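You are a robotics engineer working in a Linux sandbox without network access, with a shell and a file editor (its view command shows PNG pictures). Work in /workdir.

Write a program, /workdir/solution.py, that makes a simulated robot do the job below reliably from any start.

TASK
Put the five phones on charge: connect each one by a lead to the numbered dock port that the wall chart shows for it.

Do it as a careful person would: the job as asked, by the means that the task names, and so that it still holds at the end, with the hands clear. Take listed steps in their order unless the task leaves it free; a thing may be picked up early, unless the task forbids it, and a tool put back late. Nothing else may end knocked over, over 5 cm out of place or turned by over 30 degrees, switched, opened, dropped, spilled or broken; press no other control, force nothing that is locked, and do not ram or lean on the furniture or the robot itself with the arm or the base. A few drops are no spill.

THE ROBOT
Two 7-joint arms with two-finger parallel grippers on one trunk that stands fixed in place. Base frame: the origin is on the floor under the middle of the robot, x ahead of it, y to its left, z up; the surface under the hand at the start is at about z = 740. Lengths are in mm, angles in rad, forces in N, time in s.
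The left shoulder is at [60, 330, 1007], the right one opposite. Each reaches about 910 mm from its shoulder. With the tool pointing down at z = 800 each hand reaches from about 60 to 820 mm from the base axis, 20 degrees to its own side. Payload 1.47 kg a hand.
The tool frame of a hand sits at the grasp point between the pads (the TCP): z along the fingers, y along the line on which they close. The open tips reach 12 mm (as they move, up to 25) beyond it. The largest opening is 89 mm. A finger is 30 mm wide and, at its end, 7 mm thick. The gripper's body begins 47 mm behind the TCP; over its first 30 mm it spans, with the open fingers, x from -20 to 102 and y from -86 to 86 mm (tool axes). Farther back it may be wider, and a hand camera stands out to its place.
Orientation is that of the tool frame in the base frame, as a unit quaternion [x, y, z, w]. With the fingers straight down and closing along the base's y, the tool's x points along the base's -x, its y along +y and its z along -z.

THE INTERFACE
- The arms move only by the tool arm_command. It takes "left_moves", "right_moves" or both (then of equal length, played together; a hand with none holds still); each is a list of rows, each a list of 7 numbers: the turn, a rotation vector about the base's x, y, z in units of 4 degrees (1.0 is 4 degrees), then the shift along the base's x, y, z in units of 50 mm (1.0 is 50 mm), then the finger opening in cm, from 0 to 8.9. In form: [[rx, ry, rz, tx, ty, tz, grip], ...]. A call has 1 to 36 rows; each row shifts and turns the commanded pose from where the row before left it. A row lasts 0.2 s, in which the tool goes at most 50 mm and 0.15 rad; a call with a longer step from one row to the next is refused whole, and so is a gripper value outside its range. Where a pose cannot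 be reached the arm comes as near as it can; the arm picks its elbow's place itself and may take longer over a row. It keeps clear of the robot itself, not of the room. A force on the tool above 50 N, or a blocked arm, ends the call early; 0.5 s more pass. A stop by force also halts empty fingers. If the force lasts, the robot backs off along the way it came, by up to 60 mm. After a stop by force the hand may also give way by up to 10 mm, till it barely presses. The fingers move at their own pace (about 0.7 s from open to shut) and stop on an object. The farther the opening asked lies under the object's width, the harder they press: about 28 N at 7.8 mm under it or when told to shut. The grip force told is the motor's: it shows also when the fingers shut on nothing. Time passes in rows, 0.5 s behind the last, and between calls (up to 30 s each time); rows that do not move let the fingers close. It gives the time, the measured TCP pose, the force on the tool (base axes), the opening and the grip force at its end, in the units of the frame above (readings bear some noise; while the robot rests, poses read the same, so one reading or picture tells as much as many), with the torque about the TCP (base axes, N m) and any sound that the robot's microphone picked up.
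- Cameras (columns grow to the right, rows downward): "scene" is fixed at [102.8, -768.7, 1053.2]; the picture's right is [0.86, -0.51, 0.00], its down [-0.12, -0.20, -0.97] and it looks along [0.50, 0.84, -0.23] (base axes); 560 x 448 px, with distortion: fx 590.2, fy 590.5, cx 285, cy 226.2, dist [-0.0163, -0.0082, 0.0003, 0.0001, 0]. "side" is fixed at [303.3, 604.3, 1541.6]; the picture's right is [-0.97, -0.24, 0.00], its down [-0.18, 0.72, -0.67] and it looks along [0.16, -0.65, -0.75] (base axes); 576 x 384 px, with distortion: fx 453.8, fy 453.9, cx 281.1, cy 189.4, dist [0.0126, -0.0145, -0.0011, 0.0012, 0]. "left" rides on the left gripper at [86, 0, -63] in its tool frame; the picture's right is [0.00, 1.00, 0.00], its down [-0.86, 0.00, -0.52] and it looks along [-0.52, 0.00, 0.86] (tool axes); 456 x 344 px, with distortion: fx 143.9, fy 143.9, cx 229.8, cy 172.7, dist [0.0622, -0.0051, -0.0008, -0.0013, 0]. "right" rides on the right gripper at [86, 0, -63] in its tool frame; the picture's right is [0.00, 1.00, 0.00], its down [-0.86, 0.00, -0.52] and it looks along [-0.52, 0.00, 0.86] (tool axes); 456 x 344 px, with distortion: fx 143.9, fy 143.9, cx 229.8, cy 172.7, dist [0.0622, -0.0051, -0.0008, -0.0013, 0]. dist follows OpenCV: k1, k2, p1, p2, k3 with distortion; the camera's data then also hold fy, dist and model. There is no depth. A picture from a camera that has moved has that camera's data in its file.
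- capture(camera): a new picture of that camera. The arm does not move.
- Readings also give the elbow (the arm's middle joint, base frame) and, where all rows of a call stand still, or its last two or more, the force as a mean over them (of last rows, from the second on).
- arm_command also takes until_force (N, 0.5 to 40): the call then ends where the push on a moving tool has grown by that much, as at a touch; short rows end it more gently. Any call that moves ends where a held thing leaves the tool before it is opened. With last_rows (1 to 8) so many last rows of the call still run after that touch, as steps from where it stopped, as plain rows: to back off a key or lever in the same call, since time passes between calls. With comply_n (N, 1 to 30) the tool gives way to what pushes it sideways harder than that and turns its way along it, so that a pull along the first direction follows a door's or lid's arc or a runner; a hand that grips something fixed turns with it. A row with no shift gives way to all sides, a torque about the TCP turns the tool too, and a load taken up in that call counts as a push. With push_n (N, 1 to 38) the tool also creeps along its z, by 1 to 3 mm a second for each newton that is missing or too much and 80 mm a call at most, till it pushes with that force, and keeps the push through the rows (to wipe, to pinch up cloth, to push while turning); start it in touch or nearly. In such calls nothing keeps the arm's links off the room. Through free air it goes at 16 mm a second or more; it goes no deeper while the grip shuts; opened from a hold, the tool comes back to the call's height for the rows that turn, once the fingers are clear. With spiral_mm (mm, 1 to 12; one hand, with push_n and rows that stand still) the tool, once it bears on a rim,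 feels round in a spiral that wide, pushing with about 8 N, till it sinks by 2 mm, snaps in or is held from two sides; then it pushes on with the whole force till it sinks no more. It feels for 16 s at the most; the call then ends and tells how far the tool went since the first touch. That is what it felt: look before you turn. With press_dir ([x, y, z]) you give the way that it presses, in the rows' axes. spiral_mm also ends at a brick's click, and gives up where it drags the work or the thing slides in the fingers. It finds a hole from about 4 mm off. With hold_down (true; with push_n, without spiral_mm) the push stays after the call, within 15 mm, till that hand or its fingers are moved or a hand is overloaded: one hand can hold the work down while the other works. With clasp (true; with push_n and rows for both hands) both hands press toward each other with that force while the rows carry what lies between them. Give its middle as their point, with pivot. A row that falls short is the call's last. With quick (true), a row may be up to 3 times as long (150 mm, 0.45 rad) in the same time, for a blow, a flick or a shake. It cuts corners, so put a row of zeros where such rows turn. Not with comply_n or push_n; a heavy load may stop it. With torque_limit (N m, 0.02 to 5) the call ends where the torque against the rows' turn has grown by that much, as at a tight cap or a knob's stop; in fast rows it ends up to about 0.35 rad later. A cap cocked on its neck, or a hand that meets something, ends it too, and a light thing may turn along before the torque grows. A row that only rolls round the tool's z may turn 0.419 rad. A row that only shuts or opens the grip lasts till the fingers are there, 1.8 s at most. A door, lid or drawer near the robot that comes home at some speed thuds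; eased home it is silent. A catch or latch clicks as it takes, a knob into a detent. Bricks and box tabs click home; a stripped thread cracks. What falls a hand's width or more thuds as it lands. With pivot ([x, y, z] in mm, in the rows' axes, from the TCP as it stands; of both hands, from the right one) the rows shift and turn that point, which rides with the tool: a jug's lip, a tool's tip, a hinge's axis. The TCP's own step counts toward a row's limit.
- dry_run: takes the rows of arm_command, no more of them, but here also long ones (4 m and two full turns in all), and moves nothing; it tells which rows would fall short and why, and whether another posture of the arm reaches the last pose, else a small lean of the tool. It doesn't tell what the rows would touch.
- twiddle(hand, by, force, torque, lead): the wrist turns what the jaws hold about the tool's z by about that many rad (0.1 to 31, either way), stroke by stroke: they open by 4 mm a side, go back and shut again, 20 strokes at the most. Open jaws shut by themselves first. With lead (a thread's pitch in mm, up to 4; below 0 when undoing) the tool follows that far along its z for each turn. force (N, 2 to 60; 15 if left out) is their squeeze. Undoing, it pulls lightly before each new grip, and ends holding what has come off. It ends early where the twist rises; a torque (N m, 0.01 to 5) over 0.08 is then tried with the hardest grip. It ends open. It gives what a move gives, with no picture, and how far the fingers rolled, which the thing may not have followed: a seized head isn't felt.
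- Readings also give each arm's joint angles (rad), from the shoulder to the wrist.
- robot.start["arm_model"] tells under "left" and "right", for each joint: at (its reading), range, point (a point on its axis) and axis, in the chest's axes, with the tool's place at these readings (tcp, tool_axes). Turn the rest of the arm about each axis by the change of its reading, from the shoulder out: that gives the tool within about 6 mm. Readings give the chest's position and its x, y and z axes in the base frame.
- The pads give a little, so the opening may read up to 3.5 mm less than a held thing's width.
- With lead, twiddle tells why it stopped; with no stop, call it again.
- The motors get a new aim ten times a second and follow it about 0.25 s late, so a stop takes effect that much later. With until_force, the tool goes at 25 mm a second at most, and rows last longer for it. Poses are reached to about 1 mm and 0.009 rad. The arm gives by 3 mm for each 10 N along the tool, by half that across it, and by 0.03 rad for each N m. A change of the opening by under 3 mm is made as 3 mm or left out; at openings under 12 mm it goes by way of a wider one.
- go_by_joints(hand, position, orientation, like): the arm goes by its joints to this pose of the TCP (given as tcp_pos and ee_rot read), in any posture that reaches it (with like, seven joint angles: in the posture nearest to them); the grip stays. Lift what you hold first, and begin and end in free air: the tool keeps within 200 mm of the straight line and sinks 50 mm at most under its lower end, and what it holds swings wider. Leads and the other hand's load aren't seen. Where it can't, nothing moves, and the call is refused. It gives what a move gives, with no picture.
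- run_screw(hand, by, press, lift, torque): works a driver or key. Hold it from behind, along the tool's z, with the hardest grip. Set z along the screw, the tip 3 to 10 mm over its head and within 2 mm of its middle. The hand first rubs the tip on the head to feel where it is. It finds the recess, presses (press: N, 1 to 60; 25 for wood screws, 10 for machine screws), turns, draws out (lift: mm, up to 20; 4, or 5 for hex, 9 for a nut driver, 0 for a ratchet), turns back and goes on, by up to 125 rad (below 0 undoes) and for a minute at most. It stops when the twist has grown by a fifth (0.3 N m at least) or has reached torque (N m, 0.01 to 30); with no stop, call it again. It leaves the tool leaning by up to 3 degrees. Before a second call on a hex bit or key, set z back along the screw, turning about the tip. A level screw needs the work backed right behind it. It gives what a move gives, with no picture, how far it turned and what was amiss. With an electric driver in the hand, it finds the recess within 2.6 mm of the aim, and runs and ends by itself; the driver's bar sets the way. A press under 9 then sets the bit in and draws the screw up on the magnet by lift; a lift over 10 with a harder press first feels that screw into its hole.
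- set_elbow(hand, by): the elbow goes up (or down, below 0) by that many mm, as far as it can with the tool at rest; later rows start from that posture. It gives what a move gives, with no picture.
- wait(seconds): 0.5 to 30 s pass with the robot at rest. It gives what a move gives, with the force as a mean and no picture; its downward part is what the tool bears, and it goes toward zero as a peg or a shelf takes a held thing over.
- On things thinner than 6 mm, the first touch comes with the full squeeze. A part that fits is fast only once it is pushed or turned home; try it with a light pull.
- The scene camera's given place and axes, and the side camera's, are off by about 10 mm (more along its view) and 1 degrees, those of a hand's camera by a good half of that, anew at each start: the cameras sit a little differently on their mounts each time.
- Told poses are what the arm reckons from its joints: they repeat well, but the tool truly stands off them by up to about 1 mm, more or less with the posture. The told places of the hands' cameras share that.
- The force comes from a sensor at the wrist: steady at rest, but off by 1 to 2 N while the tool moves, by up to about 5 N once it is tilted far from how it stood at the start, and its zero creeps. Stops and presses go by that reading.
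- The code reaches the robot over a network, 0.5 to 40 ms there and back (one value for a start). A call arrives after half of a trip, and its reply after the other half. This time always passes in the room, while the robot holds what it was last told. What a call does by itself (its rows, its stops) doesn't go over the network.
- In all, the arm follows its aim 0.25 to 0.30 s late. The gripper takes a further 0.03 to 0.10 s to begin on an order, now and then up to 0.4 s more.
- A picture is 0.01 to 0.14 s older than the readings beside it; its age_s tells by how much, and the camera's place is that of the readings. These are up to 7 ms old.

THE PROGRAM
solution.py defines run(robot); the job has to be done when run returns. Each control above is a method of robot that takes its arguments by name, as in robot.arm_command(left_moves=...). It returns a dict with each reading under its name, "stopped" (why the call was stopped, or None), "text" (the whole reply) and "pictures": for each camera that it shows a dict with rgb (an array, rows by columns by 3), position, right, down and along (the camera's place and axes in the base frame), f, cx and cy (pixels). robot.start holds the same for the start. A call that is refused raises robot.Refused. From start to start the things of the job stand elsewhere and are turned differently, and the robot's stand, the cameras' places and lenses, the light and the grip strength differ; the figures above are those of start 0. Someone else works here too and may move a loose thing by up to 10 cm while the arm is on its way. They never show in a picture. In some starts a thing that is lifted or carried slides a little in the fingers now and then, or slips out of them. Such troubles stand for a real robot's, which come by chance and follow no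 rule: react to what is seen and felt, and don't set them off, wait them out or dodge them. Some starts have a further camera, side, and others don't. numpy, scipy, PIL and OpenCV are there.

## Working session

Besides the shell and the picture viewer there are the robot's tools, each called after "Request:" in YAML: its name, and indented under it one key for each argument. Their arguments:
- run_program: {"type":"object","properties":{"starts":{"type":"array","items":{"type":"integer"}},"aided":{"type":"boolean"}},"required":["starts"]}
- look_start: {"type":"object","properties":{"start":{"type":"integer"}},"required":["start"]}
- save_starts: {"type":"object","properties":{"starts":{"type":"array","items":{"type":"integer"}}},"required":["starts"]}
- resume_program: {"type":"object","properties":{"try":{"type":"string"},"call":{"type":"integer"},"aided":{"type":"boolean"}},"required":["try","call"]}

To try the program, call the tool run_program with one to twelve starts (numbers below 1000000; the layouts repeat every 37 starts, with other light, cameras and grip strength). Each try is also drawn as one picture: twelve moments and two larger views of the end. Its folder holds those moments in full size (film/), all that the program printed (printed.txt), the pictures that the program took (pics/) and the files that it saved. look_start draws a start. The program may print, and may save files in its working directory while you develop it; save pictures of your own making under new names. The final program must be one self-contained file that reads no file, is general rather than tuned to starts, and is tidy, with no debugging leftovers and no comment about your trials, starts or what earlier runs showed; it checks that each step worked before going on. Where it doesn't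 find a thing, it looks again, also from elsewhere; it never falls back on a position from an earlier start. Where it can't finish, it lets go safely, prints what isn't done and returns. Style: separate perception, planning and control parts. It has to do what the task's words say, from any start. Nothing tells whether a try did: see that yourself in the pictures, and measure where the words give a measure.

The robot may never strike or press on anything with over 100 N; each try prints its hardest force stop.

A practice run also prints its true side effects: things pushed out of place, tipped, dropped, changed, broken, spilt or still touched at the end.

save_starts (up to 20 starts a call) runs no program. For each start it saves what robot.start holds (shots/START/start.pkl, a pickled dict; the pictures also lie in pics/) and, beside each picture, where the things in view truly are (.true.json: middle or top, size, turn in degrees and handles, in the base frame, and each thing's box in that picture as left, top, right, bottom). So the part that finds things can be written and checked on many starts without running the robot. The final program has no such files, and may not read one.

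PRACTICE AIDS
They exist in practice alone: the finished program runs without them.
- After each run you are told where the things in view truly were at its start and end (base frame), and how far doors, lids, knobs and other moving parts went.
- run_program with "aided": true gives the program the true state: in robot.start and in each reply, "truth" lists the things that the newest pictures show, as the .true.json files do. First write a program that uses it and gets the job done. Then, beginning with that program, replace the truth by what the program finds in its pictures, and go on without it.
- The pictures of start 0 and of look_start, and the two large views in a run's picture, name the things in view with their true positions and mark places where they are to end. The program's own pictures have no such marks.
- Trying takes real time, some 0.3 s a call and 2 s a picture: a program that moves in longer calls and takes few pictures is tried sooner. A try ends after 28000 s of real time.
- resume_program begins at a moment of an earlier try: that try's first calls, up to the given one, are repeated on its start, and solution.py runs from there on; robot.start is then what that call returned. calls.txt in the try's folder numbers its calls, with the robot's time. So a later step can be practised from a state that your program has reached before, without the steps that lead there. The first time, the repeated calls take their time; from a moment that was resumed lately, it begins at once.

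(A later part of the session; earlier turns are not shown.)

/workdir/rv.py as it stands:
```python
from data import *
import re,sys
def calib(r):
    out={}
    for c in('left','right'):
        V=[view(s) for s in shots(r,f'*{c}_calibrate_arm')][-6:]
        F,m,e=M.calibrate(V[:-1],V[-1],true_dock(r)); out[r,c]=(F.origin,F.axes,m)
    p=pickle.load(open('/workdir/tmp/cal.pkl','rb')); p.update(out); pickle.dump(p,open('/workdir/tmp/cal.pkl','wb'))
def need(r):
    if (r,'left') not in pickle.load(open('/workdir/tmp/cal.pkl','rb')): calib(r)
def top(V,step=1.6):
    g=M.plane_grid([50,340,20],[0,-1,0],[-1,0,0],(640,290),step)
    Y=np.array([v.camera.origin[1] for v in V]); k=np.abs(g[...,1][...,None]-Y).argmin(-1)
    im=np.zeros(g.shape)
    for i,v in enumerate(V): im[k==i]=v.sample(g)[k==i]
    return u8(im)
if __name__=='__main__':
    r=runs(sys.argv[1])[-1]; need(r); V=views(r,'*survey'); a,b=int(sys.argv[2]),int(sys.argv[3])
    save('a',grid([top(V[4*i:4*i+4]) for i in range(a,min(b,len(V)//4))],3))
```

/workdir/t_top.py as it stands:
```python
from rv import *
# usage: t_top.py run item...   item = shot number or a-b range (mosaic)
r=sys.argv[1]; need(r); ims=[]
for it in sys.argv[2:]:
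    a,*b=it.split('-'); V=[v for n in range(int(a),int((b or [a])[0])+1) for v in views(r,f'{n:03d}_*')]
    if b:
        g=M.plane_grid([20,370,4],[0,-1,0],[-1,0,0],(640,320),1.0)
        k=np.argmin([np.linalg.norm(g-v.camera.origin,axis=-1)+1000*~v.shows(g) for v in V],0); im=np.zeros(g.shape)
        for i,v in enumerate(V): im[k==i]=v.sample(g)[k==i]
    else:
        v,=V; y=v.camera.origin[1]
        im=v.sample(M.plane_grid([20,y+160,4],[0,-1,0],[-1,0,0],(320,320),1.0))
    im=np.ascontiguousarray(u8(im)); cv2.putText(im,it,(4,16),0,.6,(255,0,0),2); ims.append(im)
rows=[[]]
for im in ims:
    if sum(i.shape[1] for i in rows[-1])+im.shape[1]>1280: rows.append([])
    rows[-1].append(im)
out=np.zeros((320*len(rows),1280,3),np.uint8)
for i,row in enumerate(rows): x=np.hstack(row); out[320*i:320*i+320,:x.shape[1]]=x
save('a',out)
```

```bash
cd /workdir && python sm.py '021_start0' | tail -n +2;  python sm.py '021_start101' | tail -n +20; python sm.py '021_start10' | tail -n +2
```

```text
puW [-72 104] I [-80.1 35.8] -21 0.77 err [0.6 0.9] 0  RELAY to [-72 92] rest 0.3 w 16.1 
puS [-72 52] I [-99.4 -15] -21 0.77 err [0.2 0.4] 0  RELAY to [-72 52] rest 0.4 w 12.4 
piW [-72 0] I [-50.9 -65.4] 3 0.85 err [0 0.9] 0  RELAY to [-72 0] rest 1.2 w 16.1 
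piS [-72 -52] I [-48 -119.2] 3 0.86 err [0.1 0.6] 0  RELAY to [-72 -52] rest 1.4 w 12.9 
grW [-72 -104] I [-116.2 -142.4] -1 0.75 err [1.4 0.8] 0  RELAY to [-72 -104] rest 1.3 w 16.1 
grR [-72 -156] I [-113.5 -196.1] -1 0.57 err [0.7 0.5] 0  RELAY to [-72 -156] rest 1.4 w 9.2 
whW [-125 312] I [-76.3 281.2] 5 0.94 err [0.7 0.2] 0  RELAY to [-125 312] FLIP rest 0.8 w 16.1 
whS [-72 260] I [-71.9 228.5] -4 0.89 err [-0.7 0.9] 0  RELAY to [-72 260] rest 1.3 w 12.4 
blW [-125 208] I [-70.9 181.5] -16 0.77 err [-0.4 -0.2] -1  RELAY to [-125 208] rest 1.1 w 16.1 
blS [-72 156] I [-99.7 134.6] -12 0.77 err [-0.8 0.6] 0  RELAY to [-72 156] rest 1.4 w 12.4 
puW [-72 104] I [-71 91.3] 0 0.78 err [-0.3 0.1] 0  RELAY to [-72 104] rest 1.6 w 16.1 
grR  I [-71.5 -155.3] 1 0.57 err [0.8 0.7] 0  GRIP rest 1.3 w 9.2  SEATED (0, 0) [13.4 -0.2 -0.1]
piS  I [-71.3 -52.6] 8 0.84 err [0.4 0.9] 0  GRIP rest 1.3 w 12.4  SEATED (0, 0) [6.7 0.2 -0.1]
piW  I [-67.6 3.8] 7 0.85 err [0.5 0.6] 0  GRIP rest 1.1 w 16.1  SEATED (0, 0) [5.7 0.1 0.6]
grW  I [-61.1 -97.1] 8 0.8 err [0.3 0.5] -1  GRIP rest 1.4 w 16.1  SEATED (0, 0) [8.6 -0.4 -0.8]
puS  I [-72.3 51.6] 0 0.77 err [1.1 0.8] -1  GRIP rest 0.5 w 12.4  SEATED (0, 0) [5.2 0.9 -0.1]
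blS  I [-80.7 157.3] 0 0.78 err [0.3 0.1] 1  GRIP rest 0.4 w 12.9  SEATED (0, 0) [5.5 0.6 -0.1]
puW  I [-65.1 109.4] 4 0.8 err [0.8 -0.1] 0  GRIP rest 0.5 w 16.1  SEATED (0, 0) [6.6 0.4 0.2]
blW  I [-121.9 211.9] -9 0.81 err [0.4 0.5] 0  GRIP rest 0.7 w 16.1 c 1  SEATED (0, 1.4) [8.3 0 1]
whS  I [-86.9 216] 86 0.89 err [0.4 0.6] 2 [738.0, 757.0] RELAY to [-72 260] rest 1.3 w 12.9 run [12]
whS  I [-26.2 179] 74 EDGE 0.47 err [49.9 2.1] -43 [814.0, 835.0] RELAY to [-72 247] CORD [-41.2 113.7] rest 0.9 w 11.5  !!#409 stopped in row 7 (left hand): the force on the tool passed its limit a
whS  I [-46.1 144.3] 54 EDGE 0.51 err [8.1 -2.5] 176  RELAY to [-92 232.3] CORD [-71.5 122.5] FLIP rest 1.0 w 2.8 
whS  I [-41.8 144.7] 38 EDGE 0.52 err [6.8 -1.8] 177  RELAY to [-82 144.7] CORD [-71.8 128] rest 0.6 w 2.3 
whS  I [-88.5 152] 1 0.62 err [1.1 0.4] 160 [736.0, 763.0] GRIP rest 0.8 w 12.9  !!#485 heard: pop !!#493 heard: pop PRESS 0.0 0.0 PRESS 0.0 0.0 PRESS 0.0 22.1
Stopped: dev abort.
Not done: .
Not done: .
Not done: .
Not done: .
Not done: .
REAL 1319 cpu 47
puS  I [-45.1 66.2] 9 0.73 err [1.1 -0.4] 0  GRIP rest 1.3 w 12.6  SEATED (0, 0) [7.1 -0.3 0.3]
blS  I [-71 156.3] 11 0.78 err [1.2 -0.5] 0  GRIP rest 1.3 w 12.6  SEATED (0, 0) [5.2 -0.2 0.2]
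blW [-125 208] I [-84.7 202.3] 3 0.77 err [1.2 -0.3] 0 [740.0, 750.0] RELAY to [-115 164] rest 1.1 w 15.9 
puW  I [-66.8 107.4] 6 0.76 err [0.9 -0.5] 0  GRIP rest 1.2 w 15.9  SEATED (0, 0) [7.2 -0.3 0.4]
blW  I [-111.7 175.4] 3 0.69 err [1.1 -0.3] -1 [740.0, 751.0] GRIP rest 1.2 w 15.9 c 2 run [48 -0] SEATED (0, 0) [7.6 0.2]
whW [-72 312] I [-105.7 232.9] 78 0.88 err [1.5 -1] 0  RELAY to [-72 312] rest 1.0 w 15.9 
whS  !!#480 heard: thud I [-39.5 160.9] 67 0.66 err [0.4 -0.7] 1 
whW [-72 312] I [-37.1 240.9] 18 0.95 err [0.9 0.8] 1  RELAY to [-72 312] rest 1.3 w 15.9 
whS  I [-31.3 150.2] 61 0.6 err [1.4 -1.1] 0 
Stopped: dev abort.
Not done: .
Not done: .
REAL 1262 cpu 45

whS [-72 188.2] I [-137.8 152.4] -1 0.89 err [1 0.4] 0  RELAY to [-62 196.2] rest 1.6 w 12.2 run [18]
whW [-72 312] I [-134.2 203.5] -14 0.91 err [1.2 0.7] 0 [740.0, 751.0] RELAY to [-125 243.5] CORD [-229.3 211.6] rest 1.4 w 2.7 
piS [-72 -52] I [-111.4 -22.8] 14 0.87 err [-1.3 -0.1] -1  RELAY to [-72 -52] rest 1.3 w 12.2 run [-38.5 0.4]
puW [-125 101.2] I [-62.4 45.6] 21 0.73 err [0.8 0.1] 1  RELAY to [-135 89.2] rest 1.6 w 16.0 
puS [-98.5 54.2] I [-34.1 -0.8] 14 0.79 err [0.4 -0.4] 0  RELAY to [-88.5 66.2] rest 1.6 w 12.2 
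grW [-72 -104] I [-152.9 -151.7] 37 0.79 err [0.6 0.2] 0  RELAY to [-72 -104] rest 1.1 w 16.0 
grR [-72 -156] I [-113.2 -194.1] 10 0.53 err [1.7 -0.4] 0  RELAY to [-72 -156] rest 1.2 w 8.8 
blS [-98.5 149.5] I [-93.3 108.1] -24 0.88 err [1.9 -0.5] -2  RELAY to [-118.5 145.5] rest 1.2 w 12.2 run [18 -0]
piW [-72 0] I [-123.9 29.9] 12 0.85 err [-0.8 0.1] -1  RELAY to [-125 0] rest 6.0 w 0.0 c 91 run [48 -0]
puS [-98.5 56] I [-94.3 64.8] 34 0.81 err [0.5 -0.2] 0  RELAY to [-88.5 68] rest 1.4 w 12.2 
puW [-72 104] I [-134 97] 37 0.78 err [0.1 -0.3] 1  RELAY to [-72 108] rest 1.7 w 16.0 
puS [-98.5 56] I [-88.9 65] 33 0.78 err [0 -0.2] 0  RELAY to [-88.5 68] rest 1.6 w 12.2 
puS [-72 52] I [-86.8 66.9] 16 0.77 err [0.1 -0.1] 1  RELAY to [-72 52] rest 1.5 w 12.2 
blS [-98.5 152.5] I [-117.7 145.2] 0 0.74 err [0.9 -0.4] 0  RELAY to [-118.5 152.5] rest 1.3 w 12.2 c 1 
whS [-72 226.7] I [-75.5 195.1] 8 0.92 err [0.7 0.8] 1  RELAY to [-62 226.7] rest 1.5 w 12.2 
blW [-98.5 202.9] I [-73.1 158.9] -29 0.81 err [0.7 -0.8] -1  RELAY to [-88.5 186.9] rest 1.4 w 16.0 c 10 
blW [-98.5 203.5] I [-87.4 186.3] -5 0.79 err [0.6 -0.4] 0  RELAY to [-88.5 191.5] rest 1.4 w 16.0 
blW [-98.5 203.7] I [-87.3 191] -2 0.79 err [0.4 -0.1] -1  RELAY to [-98.5 187.7] rest 1.5 w 16.0 
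blW [-98.5 200.8] I [-95.7 186.4] -7 0.82 err [0.8 -0.4] 0  RELAY to [-98.5 188.8] rest 1.3 w 16.0 
whW [-72 312] I [-119.9 241.9] -1 0.93 err [1 -0.1] 0  RELAY to [-72 312] rest 1.7 w 16.0 run [-12]
whS [-72 260] I [-84.9 226.3] 17 0.88 err [1.1 0.3] 0  RELAY to [-72 260] rest 1.5 w 12.2 
piW [-72 0] I [-123.4 30.6] 12 0.83 err [-0.3 0.3] 0  RELAY to [-72 0] rest 1.1 w 16.0 
grR  I [-71.6 -155.8] 1 0.58 err [1.1 -0.3] -1  GRIP rest 1.1 w 8.8  SEATED (0, 0) [12.4 -0.4 -0.3]
piS  I [-72.5 -51.2] 3 0.84 err [-0.1 0.2] 0  GRIP rest 1.3 w 12.2  SEATED (0, 0) [7.9 -0.3 0.4]
piW  I [-62 5.2] 5 0.85 err [0.4 0.7] 0  GRIP rest 1.2 w 16.0  SEATED (0, 1.4) [7.2 0.1 0.3]
grW  I [-60.4 -97.7] 7 0.8 err [-0.1 0.6] 0  GRIP rest 1.4 w 16.0  SEATED (0, 0) [8.9 -0.4 0.2]
puS  I [-71.4 52.2] 0 0.8 err [0.7 -0.3] 0  GRIP rest 1.5 w 12.2  SEATED (0, 0) [6.7 0.2 0.2]
blW [-125 208] I [-92.6 183.2] -26 0.83 err [0.8 0.1] 0  RELAY to [-125 208] rest 1.3 w 16.0 
blS  I [-118.2 151.9] -37 0.83 err [1 -0.6] -1  GRIP rest 1.5 w 12.2  SEATED (0, 0) [5.4 -0 0.1]
puW  I [-67.4 108.7] 6 0.79 err [0.5 -0.8] 0  GRIP rest 1.5 w 16.0  SEATED (0, 0) [7.6 0.6 0.5]
blW  I [-54.2 206.9] -14 0.61 err [0.5 -0.8] 0 
blW  I [-54.1 206.8] -14 0.63 err [0.4 -0.8] 0 
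blW  I [-54.4 207.1] -14 0.62 err [0.8 -1.1] 0 
whS  I [-34.5 260.2] 44 0.95 err [0.2 -0.6] 0  GRIP rest 1.4 w 12.2  SEATED (0, 0) [6.2 0.3 -0.7]
whW  I [-76.1 313.2] 29 0.91 err [1.3 0.1] -1  GRIP rest 1.8 w 16.0  SEATED (0, 0) [6.6 0.7 0.3]
blW  INSPECT False [-54.6 206.6] -12 0.7 err [27.3 9.3] -10  !!#660 left hand out of reach, approached as far as the arm can: row 4 (row 4 !!#661 left hand out of reach, approached as far as the arm can: row 1 (row 1 !!#662 left hand out of reach, approached as far as the arm can: row 1 (row 1
Stopped: dev abort.
Not done: .
REAL 1272 cpu 58
```

```bash
cd /workdir && cat > sh.py <<'EOF'
import sys,re
# list shots with the task they belong to
cur=''; out=[]
for l in open(f'/workdir/runs/{sys.argv[1]}/log.txt'):
    m=re.match(r"TASK (\w\w)\w+ lead's (\w)",l)
    if m: cur=m[1]+m[2].upper()
    m=re.match(r'\s+#(\d+) shot (\d+) \w+ (\w+)',l)
    if m and int(m[2])>15: out.append(f'{m[2]}'+{'inspect':f':{cur}','survey':'s','pre':'p'}.get(m[3],'j'))
print(sys.argv[1],*out)
EOF
for r in 021_start0 021_start101 021_start10; do python sh.py $r; done
```

```text
021_start0 16s 17s 18s 19s 20s 21s 22s 23s 24:puW 25:puS 26:piW 27:piS 28:grW 29:grR 30:whW 31:whS 32:blW 33:blS 34:puW 35s 36s 37s 38s 39:grR 40p 41:piS 42p 43:piW 44p 45:grW 46p 47:puS 48p 49:blS 50p 51:puW 52p 53:blW 54p 55:whS 56:whS 57:whS 58:whS 59s 60s 61s 62s 63:whS 64s 65s 66s 67s 68:whS 69s 70s 71s 72s 73:whS 74s 75s 76s 77s 78j 79j 80j 81j 82j 83j 84j 85j 86j 87j 88j 89j 90j 91j 92s 93s 94s 95s 96s 97s 98s 99s 100s
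021_start101 16s 17s 18s 19s 20s 21s 22s 23s 24:grW 25:whW 26:whS 27:blW 28:blW 29:blS 30:puW 31:puS 32:piW 33:piS 34:grW 35:grR 36s 37s 38s 39s 40:grR 41p 42:piS 43p 44:grW 45p 46:piW 47:piW 48s 49s 50s 51s 52:piW 53p 54s 55s 56s 57s 58:piW 59p 60:puS 61p 62:blS 63p 64:blW 65:puW 66p 67:blW 68p 69:whW 70:whW 71:whS 72:whS 73s 74s 75s 76s 77:whW 78:whS 79s 80s 81s 82s
021_start10 16s 17s 18s 19s 20s 21s 22s 23s 24:whS 25:whW 26s 27s 28s 29s 30:piS 31:puW 32:puS 33:grW 34:grR 35:blS 36:piW 37s 38s 39s 40s 41:puS 42:puW 43:puS 44:puS 45:blS 46:whS 47:blW 48:blW 49:blW 50:blW 51:whW 52:whS 53:piW 54s 55s 56s 57s 58:grR 59p 60:piS 61p 62:piW 63p 64:grW 65p 66:puS 67p 68:blW 69:blS 70p 71:puW 72p 73:blW 74:blW 75s 76s 77s 78s 79:blW 80s 81s 82s 83s 84:blW 85s 86s 87s 88s 89:whS 90p 91:whW 92p 93:blW 94s 95s 96s 97s 98s 99s 100s 101s 102s 103s 104s 105s 106s
```

```bash
cd /workdir && python t_top.py 021_start0 20-23 35-38 49 51 53 55 56 58 59-62 && cp tmp/a.png tmp/b.png && python t_top.py 021_start101 36-39 62 64 65 67 69 71 73-76
```

```text
(no output)
```

View /workdir/tmp/b.png

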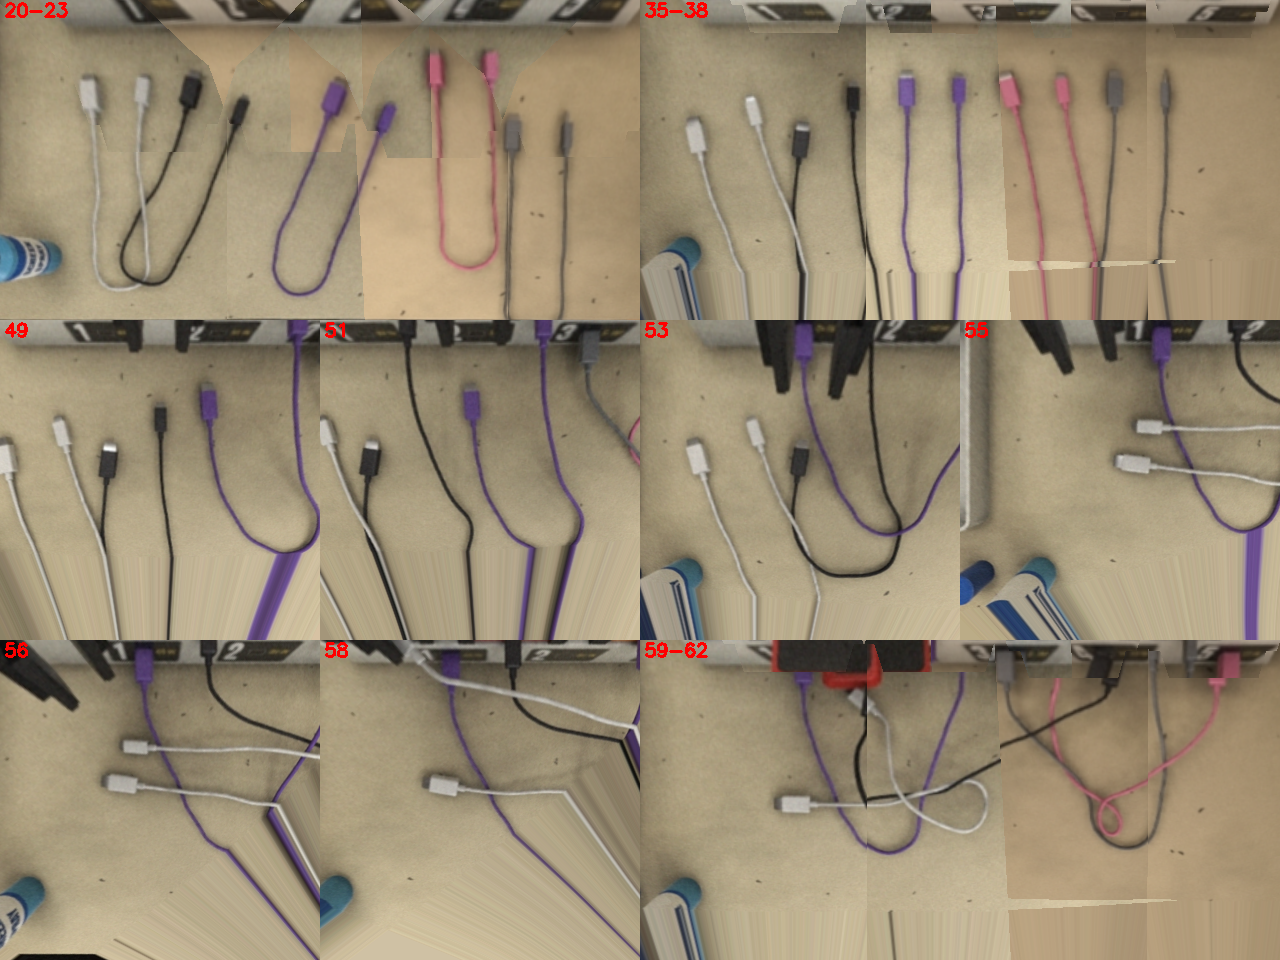

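View /workdir/tmp/a.png

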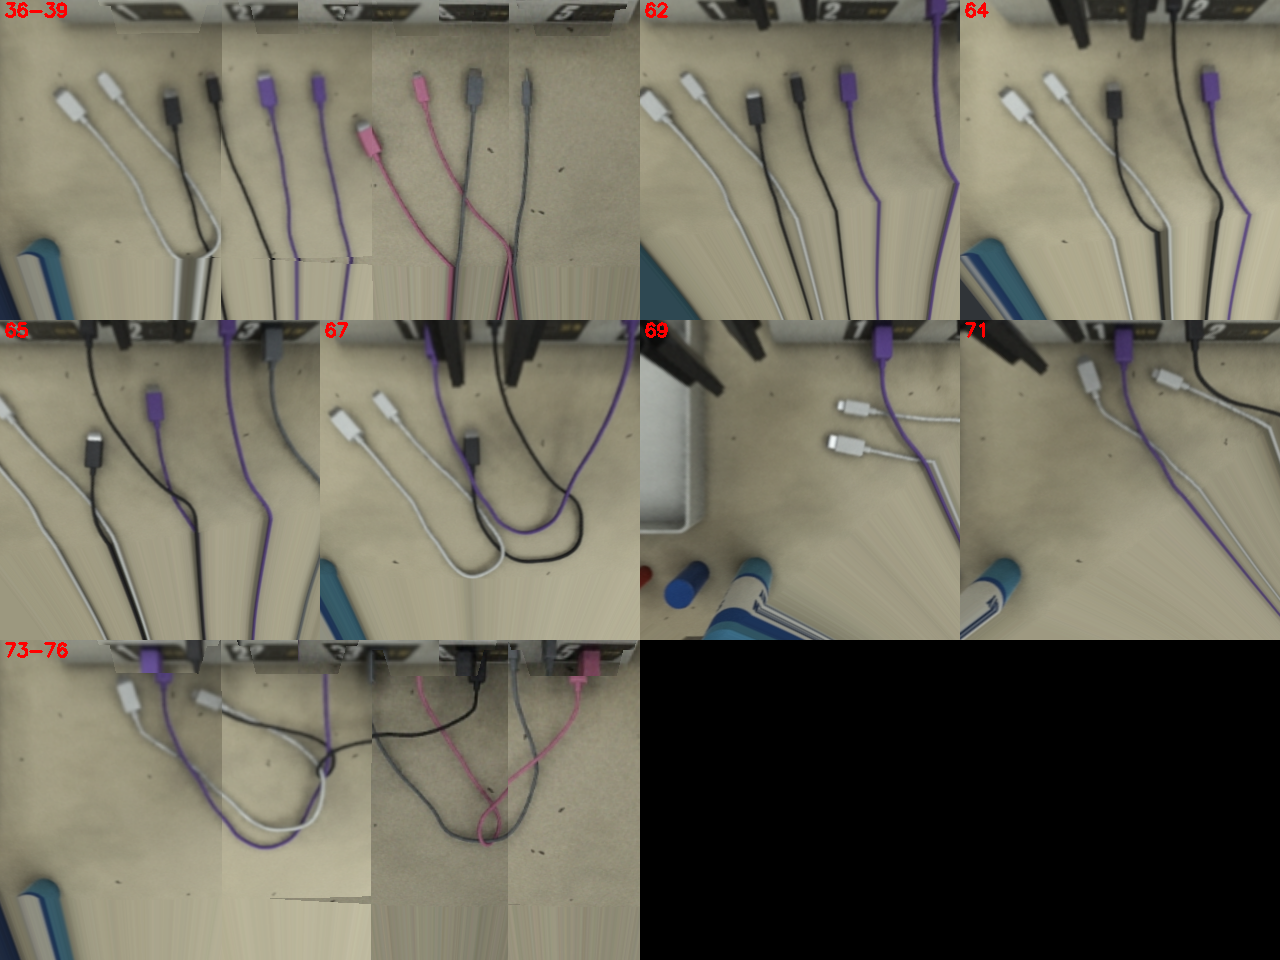

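```bash
cd /workdir && grep -n -B9 -A3 "passed its limit" runs/021_start0/log.txt | cut -c1-190; python sm.py '021_start2*' | grep -v "RELAY to [^C]*$" | cut -c1-200 | grep -v "SEATED (0, 0)"; python sm.py '021_start2' | grep "^pi"; python sm.py '021_start2' -v | grep -o "JOINT pink[^J]*"
```

```text
504-RELAY to [-72. 247.   0.] CORD [-41.2 113.7   0. ]  rest 0.9 width 11.5 crowding 0 run [0. 0.]
505-   #401 arm l t722 [417.2, 155.3, 767.5] [44.1, -0.2, -0.3] F [2.7, -2.0, 0.8] w 11.5 q -2.1 TOUCH
506-   #402 arm l t723 [417.1, 155.5, 769.5] [43.9, -0.1, 0.1] F [2.6, -1.9, 0.6] w 11.5 q -2.1 
507-   #403 arm l t725 [417.5, 155.0, 765.6] [44.0, -0.2, 0.2] F [2.1, -1.4, 0.7] w 11.3 q -2.1 TOUCH
508-   #404 arm l t726 [418.5, 154.4, 767.0] [43.7, 0.1, -0.1] F [4.25, -3.02, 1.11] w 17.2 q -2.1 
509-   #405 arm l t728 [418.1, 154.4, 793.5] [43.4, 0.3, -0.2] F [4.3, -3.4, -1.2] w 17.2 q -2.0 TOUCH
510-   #406 arm l t729 [419.1, 152.6, 795.1] [43.3, -0.2, -0.4] F [5.0, -3.7, -1.5] w 22.8 q -2.0 TOUCH
511-   #407 arm l t730 [421.4, 150.1, 798.0] [43.1, -0.3, -0.9] F [4.8, -3.5, -1.7] w 28.8 q -2.0 TOUCH
512-   #408 arm l t731 [419.9, 150.1, 839.0] [43.3, -0.3, -0.9] F [2.3, -5.2, -2.2] w 28.8 q -1.9 
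513:   #409 arm l t734 [443.6, 158.5, 858.4] [9.1, 11.3, 0.3] F [-0.1, -9.6, -3.7] w 20.0 q -2.8 stopped in row 7 (left hand): the force on the tool passed its limit at 60 N (the readings ar
514-   #410 arm l t736 [445.9, 160.2, 940.3] [8.8, 11.5, 0.3] F [-0.5, 0.4, 0.6] w 29.2 q -2.7 
515-   #411 go_ l t738 [458.3, 204.4, 939.4] [-0.3, 14.9, -0.1] F [-0.5, 0.2, 0.4] w 29.2 q [-1.1, 0.6, 1.6, 2.0, -0.4, 1.4, -2.5] 
516-   #412 arm l t740 [458.4, 203.5, 874.1] [-0.3, 14.9, -0.1] F [-0.7, 0.6, 0.5] w 29.2 q -2.4 
== 021_start2

REAL 995 cpu 34
== 021_start24
 !!#2 left hand out of reach, approached as far as the arm can: row 9 (row 9
blW  I [-100 236] 40 0.91 err [1.3 -0] -1  GRIP rest 1.2 w 15.9  SEATED (0, 1.4) [7 0.6 0.7]
REAL 849 cpu 28
== 021_start26

grW  I [-31.2 -120.9] 1 0.86 err [1 0.4] 0  RELAY to [-132 -144] CORD [-68.2 -122.2] rest 0.6 w 2.9 
REAL 1058 cpu 37
piW [-72 0] I [-115.6 -43.4] -34 0.86 err [0.6 -0.4] 0  RELAY to [-72 -8] rest 0.6 w 15.8 
piS [-72 -52] I [-130.3 -99] -27 0.83 err [0 -0.1] 0  RELAY to [-72 -52] rest 0.6 w 12.2 
piS  I [-71.2 -52.1] -3 0.83 err [-0.1 -0.1] 0  GRIP rest 0.7 w 12.2  SEATED (0, 0) [6.1 -0.3 -0]
piW  I [-55.6 -2.9] -17 0.86 err [0.4 -0.1] 0  GRIP rest 0.6 w 15.8  SEATED (0, 0) [7.7 -0 -0.1]
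JOINT pink slim 2.1 3.6 0.73 
JOINT pink wide 1.2 -0.1 0.83
```

```bash
cd /workdir && python sh.py 021_start2; python sh.py 021_start24; python sh.py 021_start26; ls runs/021_start2/film | tail -4
```

```text
021_start2 16s 17s 18s 19s 20s 21s 22s 23s 24:whW 25:whS 26:blW 27:blS 28:piW 29:piS 30:grW 31:grR 32:puS 33:puW 34s 35s 36s 37s 38:grR 39p 40:piS 41p 42:piW 43p 44:grW 45p 46:puS 47:puS 48p 49:blS 50p 51:puW 52p 53:blW 54p 55:whS 56:whS 57p 58:whW 59p 60j 61j 62j 63j 64j 65j 66j 67j 68j 69j 70j
021_start24 16s 17s 18s 19s 20s 21s 22s 23s 24:puW 25:puS 26:grW 27:grR 28:piW 29:piS 30:blW 31:blS 32s 33s 34s 35s 36:grR 37p 38:puS 39p 40:puW 41p 42:grW 43p 44:piS 45p 46:blS 47p 48:piW 49p 50:blW 51:blW 52p 53:whS 54p 55:whW 56p 57j 58j 59j 60j 61j 62j 63j 64j 65j 66j
021_start26 16s 17s 18s 19s 20s 21s 22s 23s 24:whW 25:whS 26:puW 27:puS 28:blW 29:blS 30:piW 31:piS 32s 33s 34s 35s 36:grR 37p 38:piS 39p 40:piW 41p 42:grW 43s 44s 45s 46s 47:grW 48s 49s 50s 51s 52:grW 53:grW 54p 55:blS 56p 57:puS 58p 59:blW 60p 61:puW 62p 63:whS 64p 65:whW 66p 67j 68j 69j 70j 71j 72j 73j 74j 75j 76j
08_425s.png
09_526s.png
10_687s.png
11_743s.png
```

```bash
cd /workdir && python t_top.py 021_start2 20-23 34-37 53 55 58 60-70 && cp tmp/a.png tmp/b.png && python t_top.py 021_start24 20-23 32-35 55 57-66 && cp tmp/a.png tmp/c.png && python t_top.py 021_start26 32-35 43-46 48-51 67-76 && python -c "
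import cv2,numpy as np
cv2.imwrite('tmp/a.png',np.vstack([cv2.imread('tmp/'+n+'.png') for n in 'bca']))"
```

```text
(no output)
```

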